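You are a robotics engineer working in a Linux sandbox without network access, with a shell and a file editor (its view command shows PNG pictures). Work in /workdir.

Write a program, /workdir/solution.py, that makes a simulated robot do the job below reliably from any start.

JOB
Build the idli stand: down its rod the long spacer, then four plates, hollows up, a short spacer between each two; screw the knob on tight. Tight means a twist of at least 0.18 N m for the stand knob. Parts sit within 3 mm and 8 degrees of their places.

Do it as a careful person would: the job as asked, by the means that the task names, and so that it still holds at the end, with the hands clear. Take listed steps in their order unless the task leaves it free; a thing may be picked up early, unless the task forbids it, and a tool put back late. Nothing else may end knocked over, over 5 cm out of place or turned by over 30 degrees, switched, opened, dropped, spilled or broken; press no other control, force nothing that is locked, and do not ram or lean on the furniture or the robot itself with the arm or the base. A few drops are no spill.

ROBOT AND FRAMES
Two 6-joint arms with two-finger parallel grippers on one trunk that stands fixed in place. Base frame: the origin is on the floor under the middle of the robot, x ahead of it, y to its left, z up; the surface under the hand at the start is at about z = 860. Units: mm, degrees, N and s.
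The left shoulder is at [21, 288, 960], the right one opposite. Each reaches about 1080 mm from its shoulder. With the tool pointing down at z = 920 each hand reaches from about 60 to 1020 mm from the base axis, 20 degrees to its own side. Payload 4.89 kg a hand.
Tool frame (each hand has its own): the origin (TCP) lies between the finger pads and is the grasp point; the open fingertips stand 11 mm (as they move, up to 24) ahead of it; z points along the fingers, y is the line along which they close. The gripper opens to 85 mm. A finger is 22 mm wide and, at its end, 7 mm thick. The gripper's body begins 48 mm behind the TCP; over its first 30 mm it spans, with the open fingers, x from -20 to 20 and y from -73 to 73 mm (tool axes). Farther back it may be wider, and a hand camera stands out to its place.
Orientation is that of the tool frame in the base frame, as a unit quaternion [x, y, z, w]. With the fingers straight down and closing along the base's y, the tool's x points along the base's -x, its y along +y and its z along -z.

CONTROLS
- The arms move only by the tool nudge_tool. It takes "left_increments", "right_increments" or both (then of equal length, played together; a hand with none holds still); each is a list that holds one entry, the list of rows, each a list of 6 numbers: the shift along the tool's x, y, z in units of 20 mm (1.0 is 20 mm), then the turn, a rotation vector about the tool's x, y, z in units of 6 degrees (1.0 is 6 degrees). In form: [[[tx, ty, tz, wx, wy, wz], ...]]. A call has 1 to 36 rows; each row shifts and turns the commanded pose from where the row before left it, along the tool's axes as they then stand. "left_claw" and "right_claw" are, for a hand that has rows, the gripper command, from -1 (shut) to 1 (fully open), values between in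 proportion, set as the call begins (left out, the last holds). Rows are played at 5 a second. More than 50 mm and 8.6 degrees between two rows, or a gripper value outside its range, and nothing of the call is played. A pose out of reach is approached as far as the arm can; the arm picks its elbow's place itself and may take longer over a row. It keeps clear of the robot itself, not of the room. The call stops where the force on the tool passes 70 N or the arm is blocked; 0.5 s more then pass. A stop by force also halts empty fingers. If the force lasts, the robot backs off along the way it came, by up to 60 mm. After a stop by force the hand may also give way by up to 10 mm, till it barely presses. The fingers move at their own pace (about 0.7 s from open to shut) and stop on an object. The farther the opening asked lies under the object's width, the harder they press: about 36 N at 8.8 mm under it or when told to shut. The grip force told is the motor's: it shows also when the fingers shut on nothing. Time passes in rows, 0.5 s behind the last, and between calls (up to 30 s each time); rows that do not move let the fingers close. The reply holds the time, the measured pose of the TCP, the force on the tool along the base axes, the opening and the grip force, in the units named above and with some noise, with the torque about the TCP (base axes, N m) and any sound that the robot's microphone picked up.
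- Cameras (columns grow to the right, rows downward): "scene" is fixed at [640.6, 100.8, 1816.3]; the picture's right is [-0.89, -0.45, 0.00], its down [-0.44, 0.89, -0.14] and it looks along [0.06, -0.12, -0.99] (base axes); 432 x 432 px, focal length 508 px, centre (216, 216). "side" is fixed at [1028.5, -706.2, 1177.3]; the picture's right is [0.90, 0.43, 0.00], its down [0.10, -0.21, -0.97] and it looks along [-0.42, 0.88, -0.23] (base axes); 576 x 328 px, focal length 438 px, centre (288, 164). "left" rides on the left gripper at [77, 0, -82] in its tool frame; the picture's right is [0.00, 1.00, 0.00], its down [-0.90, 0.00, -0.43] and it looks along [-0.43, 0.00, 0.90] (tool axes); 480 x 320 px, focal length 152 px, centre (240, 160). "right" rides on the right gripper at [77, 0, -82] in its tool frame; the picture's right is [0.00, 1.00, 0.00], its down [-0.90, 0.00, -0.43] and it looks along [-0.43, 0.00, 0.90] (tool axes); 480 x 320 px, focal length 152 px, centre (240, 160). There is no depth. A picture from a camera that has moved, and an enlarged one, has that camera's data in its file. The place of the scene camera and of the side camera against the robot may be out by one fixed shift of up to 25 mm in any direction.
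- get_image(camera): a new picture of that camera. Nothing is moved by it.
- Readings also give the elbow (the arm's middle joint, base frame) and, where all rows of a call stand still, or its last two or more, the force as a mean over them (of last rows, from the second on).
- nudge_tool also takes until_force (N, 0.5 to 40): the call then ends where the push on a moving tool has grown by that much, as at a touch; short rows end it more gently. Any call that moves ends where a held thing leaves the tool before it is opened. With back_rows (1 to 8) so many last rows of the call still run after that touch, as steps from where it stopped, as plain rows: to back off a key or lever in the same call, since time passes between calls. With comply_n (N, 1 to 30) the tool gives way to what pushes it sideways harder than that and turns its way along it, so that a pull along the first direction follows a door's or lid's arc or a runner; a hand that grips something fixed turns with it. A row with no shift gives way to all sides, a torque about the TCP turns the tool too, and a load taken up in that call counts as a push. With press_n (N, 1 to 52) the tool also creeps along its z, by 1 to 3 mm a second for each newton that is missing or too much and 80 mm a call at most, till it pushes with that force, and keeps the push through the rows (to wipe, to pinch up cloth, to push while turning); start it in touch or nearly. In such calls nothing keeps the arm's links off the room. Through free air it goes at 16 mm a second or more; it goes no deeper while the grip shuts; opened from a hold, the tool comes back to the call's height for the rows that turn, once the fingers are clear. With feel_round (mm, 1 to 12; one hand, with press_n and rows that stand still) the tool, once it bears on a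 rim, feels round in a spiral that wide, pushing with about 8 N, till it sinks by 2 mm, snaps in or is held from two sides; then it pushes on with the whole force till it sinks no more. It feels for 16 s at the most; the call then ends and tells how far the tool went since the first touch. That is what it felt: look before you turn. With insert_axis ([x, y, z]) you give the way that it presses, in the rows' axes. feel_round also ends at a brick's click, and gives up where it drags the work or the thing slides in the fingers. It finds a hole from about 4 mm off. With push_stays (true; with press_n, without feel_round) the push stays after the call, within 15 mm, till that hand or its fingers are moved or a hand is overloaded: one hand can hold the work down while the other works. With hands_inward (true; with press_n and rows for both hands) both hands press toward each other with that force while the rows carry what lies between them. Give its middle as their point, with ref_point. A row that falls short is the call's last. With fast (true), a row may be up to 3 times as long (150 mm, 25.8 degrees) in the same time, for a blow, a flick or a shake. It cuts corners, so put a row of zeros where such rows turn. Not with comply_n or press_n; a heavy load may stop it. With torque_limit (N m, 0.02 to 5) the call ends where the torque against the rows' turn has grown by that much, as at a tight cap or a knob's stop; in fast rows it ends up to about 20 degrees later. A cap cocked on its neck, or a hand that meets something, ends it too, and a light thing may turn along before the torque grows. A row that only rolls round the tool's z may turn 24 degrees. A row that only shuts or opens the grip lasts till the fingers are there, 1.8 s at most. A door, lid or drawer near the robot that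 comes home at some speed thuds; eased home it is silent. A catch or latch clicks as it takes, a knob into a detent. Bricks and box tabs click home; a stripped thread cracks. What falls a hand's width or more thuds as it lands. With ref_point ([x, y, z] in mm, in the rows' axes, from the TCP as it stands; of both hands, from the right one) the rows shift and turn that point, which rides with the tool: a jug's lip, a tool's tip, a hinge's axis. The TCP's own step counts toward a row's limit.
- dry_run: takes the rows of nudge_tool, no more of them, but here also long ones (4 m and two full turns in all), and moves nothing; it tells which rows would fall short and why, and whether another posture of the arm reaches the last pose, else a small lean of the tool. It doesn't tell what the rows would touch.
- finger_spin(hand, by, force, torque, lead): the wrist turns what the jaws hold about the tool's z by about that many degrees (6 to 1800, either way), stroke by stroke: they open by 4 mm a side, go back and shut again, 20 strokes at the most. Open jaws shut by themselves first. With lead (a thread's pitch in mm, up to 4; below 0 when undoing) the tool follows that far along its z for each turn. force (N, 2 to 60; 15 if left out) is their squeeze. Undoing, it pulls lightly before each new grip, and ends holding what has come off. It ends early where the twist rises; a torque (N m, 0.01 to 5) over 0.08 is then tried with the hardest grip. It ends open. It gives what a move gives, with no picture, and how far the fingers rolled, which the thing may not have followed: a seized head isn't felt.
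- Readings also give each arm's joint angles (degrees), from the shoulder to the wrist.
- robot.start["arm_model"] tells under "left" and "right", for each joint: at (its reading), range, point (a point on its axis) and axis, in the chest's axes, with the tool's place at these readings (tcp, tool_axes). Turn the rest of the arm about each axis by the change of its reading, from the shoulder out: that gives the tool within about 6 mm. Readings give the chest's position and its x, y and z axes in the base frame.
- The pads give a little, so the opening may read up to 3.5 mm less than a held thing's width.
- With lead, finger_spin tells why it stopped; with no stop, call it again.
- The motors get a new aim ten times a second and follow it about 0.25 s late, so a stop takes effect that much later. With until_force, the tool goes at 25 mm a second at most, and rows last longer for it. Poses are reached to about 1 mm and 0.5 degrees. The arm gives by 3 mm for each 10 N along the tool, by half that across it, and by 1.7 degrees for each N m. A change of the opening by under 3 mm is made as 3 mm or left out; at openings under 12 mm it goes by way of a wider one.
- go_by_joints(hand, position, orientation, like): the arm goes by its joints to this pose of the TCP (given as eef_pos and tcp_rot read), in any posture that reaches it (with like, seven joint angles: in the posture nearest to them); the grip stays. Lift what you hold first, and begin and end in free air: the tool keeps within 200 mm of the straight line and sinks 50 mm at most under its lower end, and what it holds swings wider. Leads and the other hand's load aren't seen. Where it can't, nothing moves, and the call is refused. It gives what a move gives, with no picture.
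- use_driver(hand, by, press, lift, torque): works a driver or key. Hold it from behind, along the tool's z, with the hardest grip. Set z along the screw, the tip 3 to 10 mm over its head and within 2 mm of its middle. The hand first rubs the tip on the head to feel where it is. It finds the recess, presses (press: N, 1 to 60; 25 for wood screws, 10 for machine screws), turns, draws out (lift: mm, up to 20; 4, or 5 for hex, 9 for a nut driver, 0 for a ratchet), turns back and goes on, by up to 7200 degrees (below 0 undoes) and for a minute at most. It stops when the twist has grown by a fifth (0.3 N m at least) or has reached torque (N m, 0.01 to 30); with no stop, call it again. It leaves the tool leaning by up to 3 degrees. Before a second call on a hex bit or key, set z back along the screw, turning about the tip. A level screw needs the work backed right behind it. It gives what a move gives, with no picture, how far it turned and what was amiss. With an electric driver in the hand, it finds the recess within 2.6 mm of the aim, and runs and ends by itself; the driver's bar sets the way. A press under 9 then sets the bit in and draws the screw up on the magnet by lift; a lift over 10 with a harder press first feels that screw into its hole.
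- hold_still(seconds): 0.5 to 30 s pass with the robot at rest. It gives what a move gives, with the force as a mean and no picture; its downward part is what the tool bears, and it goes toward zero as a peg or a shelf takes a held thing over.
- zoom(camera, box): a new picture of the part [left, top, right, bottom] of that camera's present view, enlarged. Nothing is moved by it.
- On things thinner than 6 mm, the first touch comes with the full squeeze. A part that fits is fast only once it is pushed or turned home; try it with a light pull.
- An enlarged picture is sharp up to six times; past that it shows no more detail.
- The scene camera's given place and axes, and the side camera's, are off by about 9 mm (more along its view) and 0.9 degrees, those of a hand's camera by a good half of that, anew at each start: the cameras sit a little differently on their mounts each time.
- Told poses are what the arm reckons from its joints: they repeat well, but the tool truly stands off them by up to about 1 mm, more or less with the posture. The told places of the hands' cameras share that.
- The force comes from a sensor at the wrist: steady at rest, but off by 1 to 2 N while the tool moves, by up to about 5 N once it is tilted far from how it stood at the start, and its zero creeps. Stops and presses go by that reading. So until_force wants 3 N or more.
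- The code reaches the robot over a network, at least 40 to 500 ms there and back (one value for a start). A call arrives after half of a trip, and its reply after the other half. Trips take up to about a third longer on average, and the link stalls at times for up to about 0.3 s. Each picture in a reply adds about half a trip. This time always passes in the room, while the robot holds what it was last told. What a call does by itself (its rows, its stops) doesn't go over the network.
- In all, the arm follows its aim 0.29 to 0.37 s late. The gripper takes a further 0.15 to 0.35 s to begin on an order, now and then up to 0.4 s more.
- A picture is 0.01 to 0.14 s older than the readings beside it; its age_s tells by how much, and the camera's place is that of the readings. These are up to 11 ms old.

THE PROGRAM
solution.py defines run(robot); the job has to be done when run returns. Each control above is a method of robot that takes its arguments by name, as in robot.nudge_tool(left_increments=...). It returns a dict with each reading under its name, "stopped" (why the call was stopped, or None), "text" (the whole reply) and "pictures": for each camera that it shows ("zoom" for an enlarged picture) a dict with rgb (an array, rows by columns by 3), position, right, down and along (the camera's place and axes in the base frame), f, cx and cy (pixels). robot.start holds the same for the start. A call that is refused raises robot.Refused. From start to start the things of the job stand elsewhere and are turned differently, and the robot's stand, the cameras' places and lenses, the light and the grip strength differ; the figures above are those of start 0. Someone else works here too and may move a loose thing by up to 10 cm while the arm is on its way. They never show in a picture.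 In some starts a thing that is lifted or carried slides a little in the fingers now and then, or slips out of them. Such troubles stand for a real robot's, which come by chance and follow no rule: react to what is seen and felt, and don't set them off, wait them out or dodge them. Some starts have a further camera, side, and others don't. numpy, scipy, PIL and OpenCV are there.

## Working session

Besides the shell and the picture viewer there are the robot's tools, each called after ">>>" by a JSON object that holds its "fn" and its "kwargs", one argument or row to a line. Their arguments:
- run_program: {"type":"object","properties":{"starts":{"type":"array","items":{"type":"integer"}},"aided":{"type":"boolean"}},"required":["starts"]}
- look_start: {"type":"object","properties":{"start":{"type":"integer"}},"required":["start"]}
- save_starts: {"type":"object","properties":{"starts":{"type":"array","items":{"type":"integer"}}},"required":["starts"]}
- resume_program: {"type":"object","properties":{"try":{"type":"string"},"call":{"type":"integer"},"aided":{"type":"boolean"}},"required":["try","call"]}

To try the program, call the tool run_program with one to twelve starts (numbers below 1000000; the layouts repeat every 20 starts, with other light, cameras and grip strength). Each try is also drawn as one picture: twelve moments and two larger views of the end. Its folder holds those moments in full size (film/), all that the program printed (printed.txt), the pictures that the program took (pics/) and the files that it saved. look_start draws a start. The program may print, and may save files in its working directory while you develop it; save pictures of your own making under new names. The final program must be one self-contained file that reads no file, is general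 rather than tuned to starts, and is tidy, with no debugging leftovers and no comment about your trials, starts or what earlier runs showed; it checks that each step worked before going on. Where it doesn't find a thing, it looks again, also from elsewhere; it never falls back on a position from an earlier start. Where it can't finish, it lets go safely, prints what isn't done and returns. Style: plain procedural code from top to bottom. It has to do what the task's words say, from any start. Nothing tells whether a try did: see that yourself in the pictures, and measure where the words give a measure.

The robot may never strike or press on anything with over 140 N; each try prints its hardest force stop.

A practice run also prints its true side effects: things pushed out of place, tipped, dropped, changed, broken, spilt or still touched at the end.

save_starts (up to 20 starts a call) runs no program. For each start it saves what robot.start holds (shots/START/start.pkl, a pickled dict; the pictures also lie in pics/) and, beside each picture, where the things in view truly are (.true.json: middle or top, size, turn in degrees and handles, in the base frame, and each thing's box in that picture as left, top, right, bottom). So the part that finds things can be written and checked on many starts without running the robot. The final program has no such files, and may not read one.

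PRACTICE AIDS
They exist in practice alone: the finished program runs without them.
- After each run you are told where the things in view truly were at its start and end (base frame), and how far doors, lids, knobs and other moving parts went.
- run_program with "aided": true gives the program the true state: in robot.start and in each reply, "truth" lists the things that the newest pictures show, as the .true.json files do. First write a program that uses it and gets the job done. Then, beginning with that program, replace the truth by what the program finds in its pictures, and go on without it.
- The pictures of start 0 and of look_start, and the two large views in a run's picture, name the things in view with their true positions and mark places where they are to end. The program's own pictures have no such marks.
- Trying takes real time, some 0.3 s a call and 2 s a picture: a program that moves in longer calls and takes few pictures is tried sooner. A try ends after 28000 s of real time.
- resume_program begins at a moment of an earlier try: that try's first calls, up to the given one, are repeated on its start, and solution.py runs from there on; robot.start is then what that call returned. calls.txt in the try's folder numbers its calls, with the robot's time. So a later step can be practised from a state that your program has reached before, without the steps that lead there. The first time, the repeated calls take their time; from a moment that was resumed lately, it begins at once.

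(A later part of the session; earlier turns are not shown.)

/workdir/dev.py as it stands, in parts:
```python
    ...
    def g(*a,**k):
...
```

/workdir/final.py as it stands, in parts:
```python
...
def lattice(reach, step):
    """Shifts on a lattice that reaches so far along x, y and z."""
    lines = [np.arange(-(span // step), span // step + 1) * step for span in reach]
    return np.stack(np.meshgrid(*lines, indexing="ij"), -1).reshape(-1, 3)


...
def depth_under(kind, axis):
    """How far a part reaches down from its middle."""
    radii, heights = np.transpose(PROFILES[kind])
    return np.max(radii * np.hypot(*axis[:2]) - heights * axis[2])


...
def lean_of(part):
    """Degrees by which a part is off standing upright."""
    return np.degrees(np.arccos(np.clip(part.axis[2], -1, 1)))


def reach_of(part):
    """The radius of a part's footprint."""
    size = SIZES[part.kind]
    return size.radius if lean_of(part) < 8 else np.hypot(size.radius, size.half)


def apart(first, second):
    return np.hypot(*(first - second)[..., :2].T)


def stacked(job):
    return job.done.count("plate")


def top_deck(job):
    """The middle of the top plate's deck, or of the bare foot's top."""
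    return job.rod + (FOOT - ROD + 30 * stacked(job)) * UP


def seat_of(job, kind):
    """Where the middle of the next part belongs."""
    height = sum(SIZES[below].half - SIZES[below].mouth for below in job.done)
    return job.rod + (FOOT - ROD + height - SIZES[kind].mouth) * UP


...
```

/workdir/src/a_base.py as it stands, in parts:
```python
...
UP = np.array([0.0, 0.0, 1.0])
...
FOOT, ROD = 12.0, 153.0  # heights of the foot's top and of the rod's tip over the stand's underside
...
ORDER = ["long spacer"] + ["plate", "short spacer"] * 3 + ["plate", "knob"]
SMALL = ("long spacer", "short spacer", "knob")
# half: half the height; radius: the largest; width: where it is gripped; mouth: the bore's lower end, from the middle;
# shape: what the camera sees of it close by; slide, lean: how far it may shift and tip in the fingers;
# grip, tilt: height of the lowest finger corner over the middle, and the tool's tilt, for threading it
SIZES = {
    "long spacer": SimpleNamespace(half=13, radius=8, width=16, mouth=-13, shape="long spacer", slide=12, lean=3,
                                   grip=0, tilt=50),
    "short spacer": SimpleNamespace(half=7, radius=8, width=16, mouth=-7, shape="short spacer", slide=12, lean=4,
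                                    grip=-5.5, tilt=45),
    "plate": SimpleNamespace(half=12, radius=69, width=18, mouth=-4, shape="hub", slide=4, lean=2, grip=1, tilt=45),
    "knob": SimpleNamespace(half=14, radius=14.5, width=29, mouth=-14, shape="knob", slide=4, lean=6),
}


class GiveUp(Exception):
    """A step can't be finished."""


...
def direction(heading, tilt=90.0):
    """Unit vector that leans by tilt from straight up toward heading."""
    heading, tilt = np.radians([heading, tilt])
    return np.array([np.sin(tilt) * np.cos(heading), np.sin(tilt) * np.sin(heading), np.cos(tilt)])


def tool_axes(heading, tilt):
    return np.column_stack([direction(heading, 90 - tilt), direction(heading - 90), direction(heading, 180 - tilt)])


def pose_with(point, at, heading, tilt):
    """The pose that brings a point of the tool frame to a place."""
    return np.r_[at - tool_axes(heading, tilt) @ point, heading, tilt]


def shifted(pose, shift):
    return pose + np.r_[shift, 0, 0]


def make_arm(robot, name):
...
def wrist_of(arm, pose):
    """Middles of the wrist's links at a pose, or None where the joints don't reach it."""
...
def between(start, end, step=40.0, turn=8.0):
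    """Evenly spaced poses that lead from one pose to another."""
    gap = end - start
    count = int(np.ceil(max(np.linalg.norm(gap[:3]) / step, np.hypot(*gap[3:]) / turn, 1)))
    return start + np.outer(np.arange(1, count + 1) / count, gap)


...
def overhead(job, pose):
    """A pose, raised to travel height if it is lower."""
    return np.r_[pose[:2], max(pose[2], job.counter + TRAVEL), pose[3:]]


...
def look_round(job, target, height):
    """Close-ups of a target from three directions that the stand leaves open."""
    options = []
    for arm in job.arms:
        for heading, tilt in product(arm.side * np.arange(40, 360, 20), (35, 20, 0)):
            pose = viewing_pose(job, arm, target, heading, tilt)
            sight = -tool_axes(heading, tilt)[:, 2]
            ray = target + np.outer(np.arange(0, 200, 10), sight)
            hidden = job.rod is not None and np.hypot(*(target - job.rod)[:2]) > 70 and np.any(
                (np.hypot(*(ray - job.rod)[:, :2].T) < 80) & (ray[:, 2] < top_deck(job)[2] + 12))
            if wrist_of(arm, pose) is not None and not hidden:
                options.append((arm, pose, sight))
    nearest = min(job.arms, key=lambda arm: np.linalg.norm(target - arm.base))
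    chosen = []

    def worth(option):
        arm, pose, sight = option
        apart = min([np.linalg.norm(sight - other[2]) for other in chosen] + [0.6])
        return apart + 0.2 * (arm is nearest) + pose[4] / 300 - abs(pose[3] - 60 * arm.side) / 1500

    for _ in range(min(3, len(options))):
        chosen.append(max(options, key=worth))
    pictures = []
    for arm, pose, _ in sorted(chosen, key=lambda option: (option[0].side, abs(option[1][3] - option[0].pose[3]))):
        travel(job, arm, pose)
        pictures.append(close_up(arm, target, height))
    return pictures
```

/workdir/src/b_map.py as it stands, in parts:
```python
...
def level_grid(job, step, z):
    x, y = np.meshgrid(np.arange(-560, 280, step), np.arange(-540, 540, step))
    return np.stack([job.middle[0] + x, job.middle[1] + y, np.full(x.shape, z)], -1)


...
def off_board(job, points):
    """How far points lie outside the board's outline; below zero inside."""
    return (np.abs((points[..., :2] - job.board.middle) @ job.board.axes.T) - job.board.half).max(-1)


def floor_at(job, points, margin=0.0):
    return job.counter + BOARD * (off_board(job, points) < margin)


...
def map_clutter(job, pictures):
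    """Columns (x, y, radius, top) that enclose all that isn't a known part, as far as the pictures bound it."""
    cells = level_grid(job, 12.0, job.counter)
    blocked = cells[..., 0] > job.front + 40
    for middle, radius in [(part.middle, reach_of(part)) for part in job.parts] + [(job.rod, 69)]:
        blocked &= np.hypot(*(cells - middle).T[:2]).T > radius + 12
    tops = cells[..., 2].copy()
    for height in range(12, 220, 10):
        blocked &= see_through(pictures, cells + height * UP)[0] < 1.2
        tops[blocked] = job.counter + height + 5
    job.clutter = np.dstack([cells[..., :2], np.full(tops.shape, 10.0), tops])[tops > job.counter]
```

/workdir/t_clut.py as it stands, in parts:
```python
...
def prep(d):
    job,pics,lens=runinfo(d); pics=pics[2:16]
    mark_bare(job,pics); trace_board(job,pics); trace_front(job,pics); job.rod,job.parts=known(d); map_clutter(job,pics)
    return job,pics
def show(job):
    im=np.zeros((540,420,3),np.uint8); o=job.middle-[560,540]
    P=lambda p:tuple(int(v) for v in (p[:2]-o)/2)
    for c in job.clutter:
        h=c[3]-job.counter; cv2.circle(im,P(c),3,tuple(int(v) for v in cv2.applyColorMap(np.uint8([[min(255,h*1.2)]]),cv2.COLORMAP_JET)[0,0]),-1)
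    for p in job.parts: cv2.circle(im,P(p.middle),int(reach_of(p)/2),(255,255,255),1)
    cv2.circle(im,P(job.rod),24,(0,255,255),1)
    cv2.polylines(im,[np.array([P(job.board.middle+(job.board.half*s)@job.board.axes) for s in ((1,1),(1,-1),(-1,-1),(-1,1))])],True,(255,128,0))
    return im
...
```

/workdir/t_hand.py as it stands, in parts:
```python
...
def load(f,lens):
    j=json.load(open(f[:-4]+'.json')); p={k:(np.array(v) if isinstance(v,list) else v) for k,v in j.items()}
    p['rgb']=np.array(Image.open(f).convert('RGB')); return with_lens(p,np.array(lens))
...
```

```bash
cd /workdir && cat > src/e_plan.py <<'E'


# ---------------------------------------------------------------- planning grips
# A grip names the arm, its pose, the part's width between the fingers and the gap with which they go round it.

CORNER = np.array([-11.0, 0.0, 24.3])  # the fingers' lowest corner in the tool frame, at a positive tilt
KNOB_HOLD = np.array([0.0, 0.0, 20.7])  # the knob's middle in the tool frame while it is screwed on
HOLLOW = 34.0  # radius of the sphere that a plate's hollow is cut from


@lru_cache(maxsize=None)
def hand_balls(opening):
    """Balls (x, y, z, radius) in the tool frame that enclose the hand; those of radius 2 are the fingertips."""
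    half = opening / 2
    balls = [(0, 0, z, 40) for z in (-115, -145, -175, -205)] + [(0, 0, -242, 52), (84, 0, -96, 22), (58, 0, -115, 12)]
    for x, y in product((-1, 1), repeat=2):
        balls += [(9 * x, y * (half + 5), 22.3, 2), (3 * x, y * (half + 5), 22.3, 2), (9 * x, y * (half + 2), 22.3, 2),
                  (6 * x, y * (half + 3.5), 13, 4.5), (6 * x, y * (half + 5), 1, 7), (10 * x, y * (half + 10), -18, 10),
                  (8 * x, y * (half + 22), -35, 12), (-45, 8 * y, -100 + 9 * x, 14), (0, y * (39 + 17 * x), -66, 20)]
    return np.array(balls, float)


def surroundings(job, near, without=None, stand=True):
    """What stands around a place, as columns (x, y, radius, bottom, top), and the hollow that a part lies in."""
    base = job.rod[2] - ROD
    columns, hollow = [], None
    dishes = [(part.middle, 0, part is without) for part in job.parts if part.kind == "plate"]
    if stand:
        for radius, top in ((3, job.rod[2]), (9, seat_of(job, "knob")[2] - 14), (48, base + FOOT - 3)):
            columns.append((*job.rod[:2], radius, 0, top))
        dishes += [(top_deck(job), base + 36, False)] * (stacked(job) > 0)
    for middle, bottom, in_hand in dishes:
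        columns += [(*(middle + 66 * direction(heading))[:2], 4, bottom + 4, middle[2] + 3) for heading in range(0, 360, 6)]
        columns += [(*middle[:2], 66, bottom, middle[2] - 0.5)] * (not in_hand)
        if without is not None and not in_hand and apart(without.middle, middle) < 55:
            underside = without.middle[2] - depth_under(without.kind, without.axis)
            if -16 < underside - middle[2] < -4:
                hollow = np.r_[without.middle[:2], middle[2] - 12 + HOLLOW]
    for part in job.parts:
        if part is not without:
            radius = 9 if part.kind == "plate" else reach_of(part)
            columns.append((*part.middle[:2], radius, 0, part.middle[2] + depth_under(part.kind, -part.axis)))
    # Where the pictures leave the clutter's height open, its upper part is only to be avoided if possible.
    capped = np.minimum(job.clutter, [np.inf] * 4 + [job.counter + 130])
    firm, doubtful = np.vstack([np.reshape(columns, (-1, 5)), capped]), job.clutter[job.clutter[:, 4] > capped[:, 4]]
    return SimpleNamespace(firm=firm[apart(firm[:, :3], near) < 350], doubtful=doubtful, hollow=hollow)


def gaps_to(columns, balls, overhangs):
    """The gap between each ball and each column; unless overhangs count, the columns reach down to the counter."""
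    sideways = np.hypot(balls[:, :1] - columns[:, 0], balls[:, 1:2] - columns[:, 1]) - columns[:, 2]
    upward = np.maximum(balls[:, 2:3] - columns[:, 4], (columns[:, 3] - balls[:, 2:3]) * overhangs)
    return np.hypot(np.maximum(sideways, 0), np.maximum(upward, 0)) - balls[:, 3:]


def way_in(job, pose):
    """From a low pose to where the hand hovers before it: straight up, or along the fingers out from under the stack."""
    if stacked(job) and apart(pose[:3], job.rod) < 125 and pose[2] < job.rod[2] - ROD + 40:
        return -55 * tool_axes(*pose[3:])[:, 2]
    return 35 * UP


def room(job, arm, pose, gap, around):
    """A score for the room that the hand has at a pose and on its way in; None where it can't take the pose."""
    way = way_in(job, pose)
    wrist = wrist_of(arm, pose)
    if wrist is None or wrist_of(arm, overhead(job, shifted(pose, way))) is None:
        return None
    tips, rest = 8.0, 20.0
    for share in (0, 1) if way[0] == 0 else (0, 0.25, 0.5, 0.75, 1):
        balls = hand_balls(gap + 12 * (share == 1))
        middles = np.vstack([pose[:3] + balls[:, :3] @ tool_axes(*pose[3:]).T, wrist]) + share * way
        balls = np.c_[middles, np.r_[balls[:, 3], np.full(len(wrist), 52)]]
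        if np.any(middles[:, 2] - floor_at(job, middles, balls[:, 3]) < balls[:, 3] * 1.2 - 1):
            return None
        gaps = gaps_to(around.firm, balls, share < 1)
        if around.hollow is not None:
            inside = HOLLOW - np.linalg.norm(middles - around.hollow, axis=1) - balls[:, 3]
            gaps = np.where(around.firm[:, 2] == 66, np.maximum(gaps, inside[:, None]), gaps)
        gaps = gaps.min(1, initial=20.0)
        tips, rest = min(tips, gaps[balls[:, 3] < 5].min()), min(rest, gaps[balls[:, 3] > 5].min())
        if tips < 0 or rest < 1:
            return None
    return tips + 0.6 * rest + 0.3 * gaps_to(around.doubtful, balls - np.r_[way, 0], False).min(initial=10.0)


def ranked(job, arm, poses, width, around, askew=0):
    """The grips at those of some poses that leave the hand room, the roomiest and easiest first."""
    grips = []
    for pose in poses:
        for margin in (13, 6):
            score = room(job, arm, pose, round(width) + margin, around)
            if score is not None:
                score += margin - abs(pose[3] - (65 + askew) * arm.side) / 25 + job.doubt * job.chance.normal()
                grips.append(SimpleNamespace(arm=arm, pose=pose, width=width, gap=width + margin, score=score))
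                break
    return sorted(grips, key=lambda grip: -grip.score)


def passable(job, arm, start, end):
    return all(wrist_of(arm, pose) is not None for pose in between(overhead(job, start), overhead(job, end)))


def sighting_pose(job, kind, pose):
    """A pose short of the rod from which its tip shows past the part in the hand."""
    return shifted(overhead(job, pose), -direction(pose[3]) * (130 if kind == "plate" else 70))


def plan_threading(job, part):
    """A grip for an upright spacer or plate, with the pose in which to seat it, or None."""
    size, seat = SIZES[part.kind], seat_of(job, part.kind)
    ends = (part.middle, surroundings(job, part.middle, part)), (seat, surroundings(job, seat, part, stand=False))
    plans = []
    for arm in job.arms:
        picks, puts = (ranked(job, arm, [pose_with(CORNER, middle + size.grip * UP, heading, size.tilt)
                                         for heading in arm.side * np.arange(0, 400, 10)], size.width, around)
                       for middle, around in ends)
        plans += [(pick, put) for pick, put in product(picks[:6], puts[:6])
                  if passable(job, arm, pick.pose, sighting_pose(job, part.kind, put.pose))]
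    return max(plans, key=lambda plan: plan[0].score + plan[1].score, default=None)


def stroke_range(arm, place):
    """The highest and the lowest heading at which the upright tool can stand at a place, or None."""
    headings = [heading for heading in arm.side * np.arange(-90, 450, 5)
                if wrist_of(arm, np.r_[place, heading, 0]) is not None]
    return (max(headings) - 5, min(headings) + 5) if len(headings) > 20 else None


def screwing_arms(job):
    return [arm for arm in job.arms if stroke_range(arm, job.rod + 95 * UP)]


def plan_screwing(job, part):
    """A grip from above for the upright knob, or None."""
    around, grips = surroundings(job, part.middle, part), []
    for arm in screwing_arms(job):
        poses = [pose_with(KNOB_HOLD, part.middle, heading, 0) for heading in arm.side * np.arange(0, 400, 10)]
        grips += ranked(job, arm, poses, SIZES["knob"].width, around)[:1]
    grip = max(grips, key=lambda grip: grip.score - np.linalg.norm(job.rod - grip.arm.base) / 50, default=None)
    return grip and (grip, None)


def free_spots(job, part):
    """Level, roomy places for setting a part down, the best first."""
    spots = level_grid(job, 40.0, 0.0).reshape(-1, 3)
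    spots = spots[(np.abs(off_board(job, spots)) > reach_of(part) + 15) & (spots[:, 0] > job.front + 150)
                  & (np.abs(apart(spots, job.rod) - 280) < 130)]
    spots[:, 2] = floor_at(job, spots)
    arms = screwing_arms(job) if part.kind == "knob" else job.arms
    scored = []
    for spot in spots:
        columns = surroundings(job, spot, part).firm
        gap = (apart(columns[:, :3], spot) - columns[:, 2]).min(initial=120)
        if gap > reach_of(part) + 25 and min(apart(spot, arm.base) for arm in arms) < 720:
            scored.append((gap - apart(spot, part.middle) / 10, spot))
    return [spot for _, spot in sorted(scored, key=lambda entry: -entry[0])[:12]]


@lru_cache(maxsize=None)
def holding_point(kind, *bounds):
    """Where in the tool frame to hold a part's middle, or None. Each bound is a tilt of the tool, and how far
    the fingers may then reach down from that middle."""
    if kind == "knob":
        return np.array([0.0, 0.0, 18.0])
    if kind == "plate":
        return CORNER - tool_axes(0, bounds[0][0]).T @ UP
    points = np.array([0, 0, 14.0]) + lattice((16, 0, 16), 0.5)
    for tilt, depth in bounds:
        up = tool_axes(0, tilt).T @ UP
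        points = points[points @ up - min(up @ CORNER, up @ (CORNER * [-1, 1, 1])) <= depth]
    return points[np.linalg.norm(points - [0, 0, 14], axis=1).argmin()] if len(points) else None


def handlings(part, heading, tilt):
    """Ways to hold a part with the tool turned so, and to tip it by tilting the tool:
    their merit, the held point, the tool's tilt afterwards, and the part's depth under its middle then."""
    endwise = abs(part.axis @ direction(heading + 90))
    depth = depth_under(part.kind, part.axis)
    first = (tilt, round(depth - 1.5, 1))
    for higher in (0,) if part.kind == "plate" else (0, 3.5) if endwise < 0.9 else (0, 3.5, 7):
        hold = holding_point(part.kind, first) - higher * tool_axes(0, tilt).T @ UP
        yield -2 * higher - 60 * endwise * np.sqrt(1 - min(endwise, 1) ** 2), hold, tilt, depth
    if endwise > 0.12 or part.kind == "plate":
        return
    # Raising the tool's tilt takes as much off the part's lean toward the heading.
    toward = np.degrees(np.arctan2(part.axis @ direction(heading), part.axis[2]))
    goals = {0: 100} | ({180: 100, -180: 100} if part.kind != "knob" else {90: 50, -90: 50} if abs(toward) > 100 else {})
    for goal, merit in goals.items():
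        after, depth = np.clip(tilt + toward - goal, -45, 60), depth_under(part.kind, direction(0, goal))
        hold = holding_point(part.kind, first, (round(after), round(depth + 2.5, 1)))
        if abs(tilt + toward - goal - after) < 6 and hold is not None:
            yield merit, hold, after, depth


def plan_shift(job, part):
    """A grip and a pose for setting a part down on a free spot, upright if one grip allows that, and the spot; or None."""
    around = surroundings(job, part.middle, part)
    bearing = np.degrees(np.arctan2(part.axis[1], part.axis[0]))
    options = []
    for arm, heading in product(job.arms, bearing + 15 * np.arange(-38, 39)):
        endwise = part.axis @ direction(heading + 90)
        width = SIZES[part.kind].width if part.kind == "plate" else sum(
            depth_under(part.kind, direction(0, np.degrees(np.arccos(sign * endwise)))) for sign in (-1, 1))
        for tilt in (45,) if part.kind == "plate" else range(-45, 61, 15):
            if wrist_of(arm, np.r_[part.middle, heading, tilt]) is not None:
                for merit, hold, after, depth in handlings(part, heading, tilt):
                    for grip in ranked(job, arm, [pose_with(hold, part.middle, heading, tilt)], width, around):
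                        grip.score += merit - (abs(tilt - 10) + abs(after - 10)) / 20
                        options.append((grip, hold, after, depth, np.degrees(np.arcsin(abs(endwise)))))
    spots = [(spot, surroundings(job, spot, part)) for spot in free_spots(job, part)]
    for grip, hold, after, depth, askew in sorted(options, key=lambda option: -option[0].score)[:40]:
        for spot, there in spots:
            poses = [pose_with(hold, spot + (depth + 4) * UP, heading, after) for heading in grip.arm.side * np.arange(30, 170, 15)]
            for put in ranked(job, grip.arm, poses, grip.width, there, askew):
                if passable(job, grip.arm, grip.pose, put.pose):
                    return grip, put, spot
    return None
E
python3 - <<'E'
def sub(path, old, new):
    s=open(path).read(); assert s.count(old)==1,(path,old,s.count(old)); open(path,'w').write(s.replace(old,new))
sub('/workdir/src/b_map.py','''"""Columns (x, y, radius, top) that enclose''','''"""Columns (x, y, radius, bottom, top) that enclose''')
sub('/workdir/src/b_map.py','''np.dstack([cells[..., :2], np.full(tops.shape, 10.0), tops])''','''np.dstack([cells[..., :2], np.full(tops.shape, 10.0), cells[..., 2], tops])''')
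sub('/workdir/src/a_base.py','''            hidden = job.rod is not None and np.hypot(*(target - job.rod)[:2]) > 70 and np.any(
                (np.hypot(*(ray - job.rod)[:, :2].T) < 80) & (ray[:, 2] < top_deck(job)[2] + 12))
''','''            hidden = job.rod is not None and stacked(job) and np.any(
                (apart(ray, job.rod) < 76) & (ray[:, 2] > job.rod[2] - ROD + 36) & (ray[:, 2] < top_deck(job)[2] + 5))
''')
sub('/workdir/src/a_base.py','(35, 20, 0)):','(35, 20, 0, -20, -35)):')
sub('/workdir/src/a_base.py','''        apart = min([np.linalg.norm(sight - other[2]) for other in chosen] + [0.6])
        return apart +''','''        novelty = min([np.linalg.norm(sight - other[2]) for other in chosen] + [0.6])
        return novelty +''')
s=open('/workdir/src/a_base.py').read()
i=s.index('# half: half'); j=s.index('class GiveUp')
s=s[:i]+'''# half: half the height; radius: the largest; width: where it is gripped; mouth: the bore's lower end, from the middle;
# shape: what the camera sees of it close by; grip, tilt: the lowest finger corner, from the middle, and the tool's tilt
SIZES = {
    "long spacer": SimpleNamespace(half=13, radius=8, width=16, mouth=-13, shape="long spacer", grip=0, tilt=50),
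    "short spacer": SimpleNamespace(half=7, radius=8, width=16, mouth=-7, shape="short spacer", grip=-5.5, tilt=45),
    "plate": SimpleNamespace(half=12, radius=69, width=18, mouth=-4, shape="hub", grip=1, tilt=45),
    "knob": SimpleNamespace(half=14, radius=14.5, width=29, mouth=-14, shape="knob"),
}


'''+s[j:]
open('/workdir/src/a_base.py','w').write(s)
E
sed -i 's/h=c\[3\]-job.counter/h=c[4]-job.counter/' t_clut.py
cat > mkjobs.py <<'E'
from t_clut import *
class R: pass
J={}
for s in (41,43,51,40,44,58,52,54):
    job,pics=prep(f'runs/015_start{s}')
    r=R(); r.start=pickle.load(open(f'shots/{s%20}/start.pkl','rb'))
    job.arms=[make_arm(r,'left'),make_arm(r,'right')]
    for a in job.arms: a.robot=None; a.reply=None; a.mount.pop('rgb')
    job.middle=job.board.middle*0+job.middle
    J[s]=job
pickle.dump(J,open('data/jobs.pkl','wb'))
E
python3 mkjobs.py
cat > t_plan.py <<'E'
from ld import *
import copy
J=pickle.load(open('data/jobs.pkl','rb'))
def fresh(s):
    job=copy.deepcopy(J[s]); job.doubt=0; job.chance=np.random.default_rng(0)
    for p in job.parts: p.axis=UP
    return job
def G(g): return None if g is None else '%s %s gap%.0f sc%.1f'%(g.arm.name,np.round(g.pose),g.gap,g.score)
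if __name__=='__main__':
  for s in J:
    job=fresh(s); t=time.time(); out=[]
    for kind in ORDER:
        part=min([p for p in job.parts if p.kind==kind],key=lambda p:apart(p.middle,job.rod))
        plan=plan_screwing(job,part) if kind=='knob' else plan_threading(job,part)
        out.append('%s:%s'%(kind[:5],'NONE' if plan is None else '%s%d/%d(%d)'%(plan[0].arm.name[0],plan[0].pose[3],plan[0].gap-plan[0].width,plan[0].score)))
        job.parts=[p for p in job.parts if p is not part]; job.done.append(kind)
    print(s,' '.join(out),'%.0fs'%(time.time()-t))
E
python3 t_plan.py
```

```text
41 long :r60/13(35) plate:l-60/13(35) short:r40/13(34) plate:l-60/13(35) short:r40/13(35) plate:l-90/13(20) short:r30/13(28) plate:r80/13(28) knob:NONE 1s
43 long :r50/13(35) plate:l-60/13(35) short:r80/13(35) plate:l-60/13(35) short:r90/13(33) plate:l-90/13(32) short:l-60/13(35) plate:l-30/13(34) knob:NONE 1s
51 long :r40/13(33) plate:l-60/13(35) short:r70/13(35) plate:l-60/13(35) short:r80/13(35) plate:NONE short:l-60/13(35) plate:l-20/13(34) knob:NONE 1s
40 long :r60/13(35) plate:l-60/13(35) short:r70/13(32) plate:l-60/13(35) short:r70/13(35) plate:r80/13(25) short:l-60/13(35) plate:l-30/13(23) knob:NONE 1s
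44 long :r60/13(35) plate:l-60/13(35) short:r80/13(35) plate:l-60/13(35) short:r40/13(35) plate:l-90/13(35) short:r60/13(35) plate:r100/13(34) knob:l-60/13(35) 2s
58 long :r110/13(34) plate:l-60/13(35) short:r70/13(34) plate:l-60/13(35) short:r60/13(30) plate:r80/13(26) short:l-60/13(35) plate:l-30/13(34) knob:NONE 1s
52 long :r60/13(35) plate:l-60/13(35) short:r80/13(35) plate:l-60/13(35) short:r80/13(35) plate:r90/13(35) short:l-60/13(35) plate:l-90/13(34) knob:r60/13(35) 1s
54 long :r50/13(34) plate:l-60/13(35) short:r70/13(33) plate:l-60/13(35) short:r80/13(33) plate:l-90/13(32) short:l-60/13(35) plate:l-20/13(33) knob:l-60/13(35) 1s
```

```bash
cd /workdir && cat > t_dbg.py <<'E'
from t_plan import *
for s in (41,43,40,58,51):
    job=fresh(s); job.done=ORDER[:8]; job.parts=[p for p in job.parts if p.kind=='knob']; k=job.parts[0]
    print(s,job.rod,k.middle,[(a.name,np.round(a.base),[stroke_range(a,job.rod+h*UP) for h in (95,70)],wrist_of(a,np.r_[k.middle[:2],1085,60*a.side,0]) is not None) for a in job.arms])
job=fresh(51); job.done=ORDER[:5]
p=[p for p in job.parts if p.kind=='plate' and p.middle[1]<0][0]; job.parts=[p]
ar=surroundings(job,p.middle,p)
for arm in job.arms:
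  for h in arm.side*np.arange(0,130,10):
    pose=pose_with(CORNER,p.middle+UP,h,45); w=wrist_of(arm,pose)
    if w is None: continue
    b=hand_balls(31); m=np.vstack([pose[:3]+b[:,:3]@tool_axes(h,45).T,w]); B=np.c_[m,np.r_[b[:,3],[52]*4]]
    g=gaps_to(ar.firm,B,True); i,j=np.unravel_index(g.argmin(),g.shape)
    print(arm.name,h,room(job,arm,pose,31,ar),g.min().round(1),i,B[i],ar.firm[j])
E
python3 t_dbg.py
```

```text
41 [ 750.3   50.  1020.8] [ 755.  -162.6  881.8] [('left', array([ 60., 420., 960.]), [(np.int64(-40), np.int64(-355)), (np.int64(-40), np.int64(-355))], False), ('right', array([  60., -420.,  960.]), [None, None], True)]
43 [ 699.8   99.8 1020.9] [ 635.8 -210.1  872.4] [('left', array([ 60., 420., 960.]), [(np.int64(-40), np.int64(-355)), (np.int64(-40), np.int64(-355))], False), ('right', array([  60., -420.,  960.]), [None, (np.int64(365), np.int64(50))], True)]
40 [ 749.9   50.2 1020.8] [ 730.1 -201.5  881.8] [('left', array([ 60., 420., 960.]), [(np.int64(-40), np.int64(-355)), (np.int64(-40), np.int64(-355))], False), ('right', array([  60., -420.,  960.]), [None, None], True)]
58 [ 749.7  199.4 1021.5] [766.3 -35.  882.5] [('left', array([ 60., 420., 960.]), [(np.int64(-30), np.int64(-345)), (np.int64(-30), np.int64(-345))], False), ('right', array([  60., -420.,  960.]), [None, None], True)]
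51 [ 749.5   98.8 1020.5] [ 767.1 -154.5  881.5] [('left', array([ 60., 420., 960.]), [(np.int64(-35), np.int64(-350)), (np.int64(-35), np.int64(-350))], False), ('right', array([  60., -420.,  960.]), [None, None], True)]
left -40 None -9.4 45 [ 713.2   126.44 1008.42   52.  ] [ 749.5   98.8    3.     0.  1020.5]
left -50 None -19.9 43 [ 747.2    74.68 1044.53   52.  ] [ 749.5   98.8    3.     0.  1020.5]
left -60 None -35.9 44 [ 730.8   102.76 1018.91   52.  ] [ 749.5   98.8    3.     0.  1020.5]
left -70 None -35.9 44 [ 753.15  115.51 1028.24   52.  ] [ 749.5   98.8    3.     0.  1020.5]
left -80 None -12.2 44 [ 777.49  123.43 1040.81   52.  ] [ 749.5   98.8    3.     0.  1020.5]
left -90 None 16.3 44 [ 804.17  126.13 1056.37   52.  ] [ 749.5   98.8    3.     0.  1020.5]
right 40 None -29.5 46 [ 703.29 -329.64 1012.05   52.  ] [ 696.2  -331.9    10.    859.53  989.53]
right 50 None -23.2 46 [ 716.   -350.34 1018.37   52.  ] [ 708.2  -355.9    10.    859.53  989.53]
right 60 None -13.9 45 [ 727.51 -302.11 1027.61   52.  ] [ 732.2  -307.9    10.    859.53  989.53]
right 70 None -1.4 45 [ 748.74 -314.11 1040.11   52.  ] [ 744.2  -319.9    10.    859.53  989.53]
right 80 None -0.8 42 [ 945.41 -139.55  952.13   20.  ] [ 972.2  -127.9    10.    859.53  989.53]
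right 90 None -13.6 42 [ 956.   -130.67  952.13   20.  ] [ 972.2  -127.9    10.    859.53  989.53]
right 100 None -20.0 42 [ 964.89 -120.1   952.13   20.  ] [ 972.2  -115.9    10.    859.53  989.53]
```

```bash
cd /workdir && sed -i 's/job.counter + 130\]/job.counter + 50]/; s/0.3 \* gaps_to(around.doubtful/0.4 * gaps_to(around.doubtful/' src/e_plan.py && python3 t_plan.py && nproc && cat > t_shift.py <<'E'
from t_plan import *
from multiprocessing import Pool
def scene(seed):
    rng=np.random.default_rng(seed); s=list(J)[seed%8]; job=fresh(s)
    stage=rng.choice([0,2,4,6,8,8]); kind=ORDER[stage]
    for k in ORDER[:stage+1]:
        part=min([p for p in job.parts if p.kind==k],key=lambda p:apart(p.middle,job.rod)); job.parts=[p for p in job.parts if p is not part]
    job.done=ORDER[:stage]
    plates=[p for p in job.parts if p.kind=='plate']
    while True:
        where=rng.choice(['free','free','foot','plate','hollow','top','edge']); h=rng.uniform(0,360); b=rng.uniform(0,360)
        lean=rng.choice([90,90,90,0]) if kind!='knob' else rng.choice([0,67,93,180,150])
        r=SIZES[kind].radius
        if where=='free': xy=part.middle+rng.normal(size=3)*90
        if where=='foot': b=h+90+rng.normal()*15; xy=job.rod+direction(h)*(48+r+rng.uniform(1,12))
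        if where in('plate','hollow') and not plates: continue
        if where=='plate': b=h+90+rng.normal()*15; xy=plates[rng.integers(len(plates))].middle+direction(h)*(69+r+rng.uniform(-2,6))
        if where=='edge': b=90+rng.normal()*10; xy=np.r_[job.board.middle+[-150-r-1,rng.uniform(-250,100)],0]
        z=floor_at(job,xy) if where not in('hollow','top') else 0
        if where=='hollow': c=plates[rng.integers(len(plates))].middle; xy=c+direction(h)*38; z=c[2]-11
        if where=='top':
            if not stacked(job): continue
            c=top_deck(job); xy=c+direction(h)*38; z=c[2]-11
        axis=direction(b,lean)
        p=SimpleNamespace(kind=kind,middle=np.r_[xy[:2],z+depth_under(kind,axis)],axis=axis)
        if where not in('hollow','top'):
            if apart(p.middle,job.rod)<48+r or any(apart(p.middle,o.middle)<reach_of(o)+r-2 for o in job.parts): continue
            if (apart(job.clutter[:,:3],p.middle)<25).any() or p.middle[0]<job.front+10: continue
        job.parts.append(p); return s,job,p,where
def trial(seed):
    s,job,p,where=scene(seed); t=time.time(); out='%d s%d st%d %s %s lean%d %s r%.0f:'%(seed,s,len(job.done),p.kind,where,lean_of(p),np.round(p.middle),apart(p.middle,job.rod))
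    for n in range(5):
        plan=None
        if lean_of(p)<8: plan=plan_screwing(job,p) if p.kind=='knob' else plan_threading(job,p)
        if plan: return out+' OK%d %.0fs'%(n,time.time()-t)
        for o in sorted(job.parts,key=lambda o:apart(o.middle,p.middle)):
            plan=plan_shift(job,o) if apart(o.middle,p.middle)<reach_of(o)+100 else None
            if plan: break
        if plan is None: return out+' FAIL'
        g,put,spot=plan
        R=tool_axes(*put.pose[3:])@tool_axes(*g.pose[3:]).T
        o.axis=R@o.axis
        if 'spacer' in o.kind and o.axis[2]<0: o.axis=-o.axis
        if lean_of(o)<8: o.axis=UP
        elif lean_of(o)<120 : o.axis=direction(np.degrees(np.arctan2(o.axis[1],o.axis[0])),90 if o.kind!='knob' else 93 if lean_of(o)>80 else 67)
        o.middle=spot+depth_under(o.kind,o.axis)*UP
        out+=' [%s %s h%d t%d>%d w%d g%d]'%('self' if o is p else o.kind,g.arm.name[0],g.pose[3],g.pose[4],put.pose[4],g.width,g.gap-g.width)
    return out+' LOOP'
if __name__=='__main__':
    with Pool(os.cpu_count()) as P:
        for r in P.imap(trial,range(int(sys.argv[1]),int(sys.argv[2]))): print(r,flush=True)
E
OMP_NUM_THREADS=1 OPENBLAS_NUM_THREADS=1 timeout 560 python3 t_shift.py 0 48
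```

```text
41 long :r60/13(36) plate:l-60/13(36) short:r40/13(35) plate:l-60/13(36) short:r40/13(36) plate:l-30/13(25) short:r30/13(29) plate:r90/13(28) knob:NONE 1s
43 long :r60/13(36) plate:l-60/13(36) short:r80/13(36) plate:l-60/13(36) short:r90/13(33) plate:l-90/13(33) short:l-60/13(36) plate:l-30/13(35) knob:NONE 1s
51 long :r40/13(34) plate:l-60/13(36) short:r70/13(36) plate:l-60/13(36) short:r80/13(36) plate:r90/13(16) short:l-60/13(36) plate:l-20/13(35) knob:NONE 1s
40 long :r60/13(36) plate:l-60/13(36) short:r70/13(33) plate:l-60/13(36) short:r70/13(36) plate:r80/13(30) short:l-60/13(36) plate:l-30/13(31) knob:NONE 1s
44 long :r60/13(36) plate:l-60/13(36) short:r80/13(36) plate:l-60/13(36) short:r40/13(36) plate:l-90/13(36) short:r60/13(36) plate:r100/13(35) knob:l-60/13(36) 2s
58 long :r110/13(35) plate:l-60/13(36) short:r70/13(35) plate:l-60/13(36) short:r60/13(31) plate:r80/13(34) short:l-60/13(36) plate:l-30/13(35) knob:NONE 1s
52 long :r60/13(36) plate:l-60/13(36) short:r80/13(36) plate:l-60/13(36) short:r80/13(36) plate:r90/13(36) short:l-60/13(36) plate:l-90/13(35) knob:r60/13(36) 2s
54 long :r50/13(35) plate:l-60/13(36) short:r70/13(34) plate:l-60/13(36) short:r80/13(34) plate:l-90/13(33) short:l-60/13(36) plate:l-20/13(35) knob:l-60/13(36) 2s
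2
0 s41 st8 knob free lean93 [ 840. -226.  874.] r290: [self r h148 t0>0 w28 g13] [self r h59 t45>-45 w28 g13] OK2 2s
1 s43 st4 short spacer free lean0 [691. -47. 875.] r147: OK0 0s
2 s51 st8 knob free lean93 [929. -52. 882.] r234: [self r h203 t-30>-30 w28 g13] [self r h60 t45>-45 w28 g13] OK2 2s
3 s40 st8 knob free lean150 [ 689. -221.  876.] r278: [self r h108 t15>-45 w28 g13] [self r h74 t45>-45 w28 g13] OK2 2s
4 s44 st8 knob edge lean150 [ 508. -117.  877.] r148: [self l h-106 t0>0 w28 g13] [self l h-75 t15>-45 w28 g13] [self r h60 t-30>60 w28 g13] OK3 4s
5 s58 st8 knob top lean180 [ 763.  164. 1004.] r38: [self l h-69 t0>0 w28 g13] [self l h-62 t45>-45 w28 g13] [self l h-89 t45>-45 w28 g13] OK3 3s
6 s52 st4 short spacer plate lean90 [755. 242. 876.] r264: [self l h-75 t-30>-30 w14 g13] [self l h-59 t-30>60 w15 g13] OK2 3s
7 s54 st8 knob free lean150 [ 755. -175.  876.] r329: [self r h134 t15>-45 w28 g13] [self l h-90 t-30>60 w28 g13] OK2 3s
8 s41 st8 knob foot lean180 [818.  45. 882.] r68: FAIL
9 s43 st4 short spacer edge lean90 [613. 170. 868.] r112: [self l h-168 t-30>-30 w14 g13] [self l h-59 t45>-45 w15 g13] OK2 3s
10 s51 st8 knob edge lean93 [ 659. -103.  874.] r222: [self r h87 t0>0 w28 g13] [self r h59 t-30>60 w28 g13] OK2 2s
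11 s40 st0 long spacer free lean90 [748. -88. 876.] r138: [self r h36 t45>-45 w15 g13] OK1 2s
12 s44 st6 short spacer free lean90 [ 729. -318.  868.] r343: [self r h68 t-45>45 w15 g13] OK1 1s
13 s58 st8 knob edge lean150 [658. 280. 877.] r122: [self l h-256 t-15>45 w28 g13] [self l h-59 t-30>60 w28 g13] OK2 2s
14 s52 st0 long spacer edge lean90 [565. -86. 868.] r121: [self l h-174 t15>15 w26 g13] [self l h-59 t45>-45 w15 g13] OK2 3s
15 s54 st8 knob top lean0 [ 707.  112. 1003.] r38: OK0 0s
16 s41 st6 short spacer plate lean90 [832. -93. 876.] r165: [self r h167 t-30>-30 w17 g13] [self r h59 t45>-45 w15 g13] OK2 2s
17 s43 st8 knob top lean180 [ 720.  132. 1003.] r38: [self l h-114 t0>0 w28 g13] [self r h65 t45>-45 w28 g13] [self l h-29 t15>15 w28 g13] [self l h-60 t-30>60 w28 g13] OK4 5s
18 s51 st8 knob foot lean67 [735.  31. 881.] r70: [self r h78 t60>60 w33 g13] [self l h-135 t30>-37 w28 g13] OK2 2s
19 s40 st6 short spacer foot lean0 [808.  21. 875.] r65: FAIL
20 s44 st8 knob free lean67 [ 507. -186.  874.] r208: [self r h43 t15>15 w28 g6] [self r h59 t-15>52 w28 g13] OK2 2s
21 s58 st2 short spacer top lean90 [720. 176. 907.] r38: [self r h75 t15>15 w15 g6] [self r h59 t45>-45 w15 g13] OK2 3s
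22 s52 st8 knob foot lean67 [673.  71. 882.] r74: [self l h-71 t60>60 w32 g13] [self l h-314 t30>-37 w28 g13] OK2 2s
23 s54 st0 long spacer hollow lean90 [676. 295. 877.] r147: [self l h-133 t15>15 w15 g6] [self l h-60 t-45>45 w15 g13] OK2 3s
24 s41 st4 short spacer foot lean90 [698.  86. 876.] r63: [self l h-39 t60>60 w14 g13] [self l h-75 t-45>45 w15 g13] OK2 3s
25 s43 st6 short spacer free lean90 [674. -22. 876.] r124: [self r h77 t45>-45 w15 g13] OK1 1s
26 s51 st8 knob free lean0 [ 801. -252.  874.] r355: [self r h60 t-15>-14 w28 g13] OK1 1s
27 s40 st0 long spacer hollow lean90 [886. -91. 877.] r196: [self r h43 t15>15 w15 g6] [self r h59 t-45>45 w15 g13] OK2 3s
28 s44 st6 short spacer top lean0 [628. -25. 966.] r38: [self l h-45 t45>45 w15 g13] OK1 2s
29 s58 st8 knob free lean180 [772. -55. 882.] r256: [self r h36 t45>-45 w28 g13] [self l h-90 t-30>60 w28 g13] OK2 3s
30 s52 st0 long spacer hollow lean90 [829.  25. 877.] r181: [self l h-36 t45>45 w15 g13] [self l h-59 t-45>45 w15 g13] OK2 3s
31 s54 st6 short spacer edge lean90 [614. -86. 868.] r250: [self l h-172 t-30>-30 w14 g13] [self l h-59 t-30>60 w15 g13] OK2 3s
32 s41 st8 knob free lean67 [ 696. -327.  873.] r381: [self r h135 t-45>22 w28 g13] OK1 1s
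33 s43 st8 knob free lean150 [692. -45. 884.] r145: [self r h129 t0>60 w28 g13] [self r h45 t15>15 w28 g13] [self r h59 t15>15 w28 g13] [self r h59 t15>15 w28 g13] [self r h59 t15>15 w28 g13] LOOP
34 s51 st0 long spacer free lean90 [832.  -9. 875.] r136: [self l h-92 t45>-45 w15 g13] OK1 1s
35 s40 st0 long spacer foot lean90 [695.  65. 876.] r57: [self l h-173 t-30>-30 w26 g13] [self l h-59 t-45>45 w15 g13] OK2 3s
36 s44 st4 short spacer free lean0 [ 666. -137.  875.] r152: OK0 0s
37 s58 st0 long spacer hollow lean0 [880. 342. 882.] r193: OK0 0s
38 s52 st2 short spacer plate lean90 [800. 251. 876.] r292: [self l h-86 t-30>-30 w14 g13] [self l h-59 t45>-45 w15 g13] OK2 3s
39 s54 st8 knob free lean93 [ 519. -263.  874.] r450: [self r h95 t45>-45 w28 g13] OK1 1s
40 s41 st6 short spacer top lean90 [737.  14. 967.] r38: [self r h69 t15>15 w14 g13] [self r h59 t45>-45 w15 g13] OK2 3s
41 s43 st6 short spacer edge lean90 [613. -28. 868.] r154: [self r h166 t-30>-30 w14 g13] [self r h59 t45>-45 w15 g13] OK2 3s
42 s51 st0 long spacer hollow lean90 [932. -53. 876.] r237: [self r h171 t-30>-30 w15 g6] [self r h59 t-30>60 w15 g13] OK2 2s
43 s40 st6 short spacer hollow lean90 [943. 239. 878.] r271: [self l h-172 t-45>-45 w15 g13] [self l h-90 t-45>45 w15 g13] OK2 2s
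44 s44 st8 knob free lean0 [544. -90. 882.] r106: [self r h60 t45>45 w28 g13] OK1 2s
45 s58 st8 knob top lean93 [ 712.  197. 1004.] r38: [self l h-169 t0>0 w28 g13] [self l h-59 t-30>60 w28 g13] OK2 2s
46 s52 st6 short spacer edge lean90 [ 565. -220.  868.] r236: [self r h168 t30>30 w14 g13] [self r h59 t45>-45 w15 g13] OK2 2s
47 s54 st0 long spacer free lean0 [679.  53. 881.] r99: OK0 0s
```

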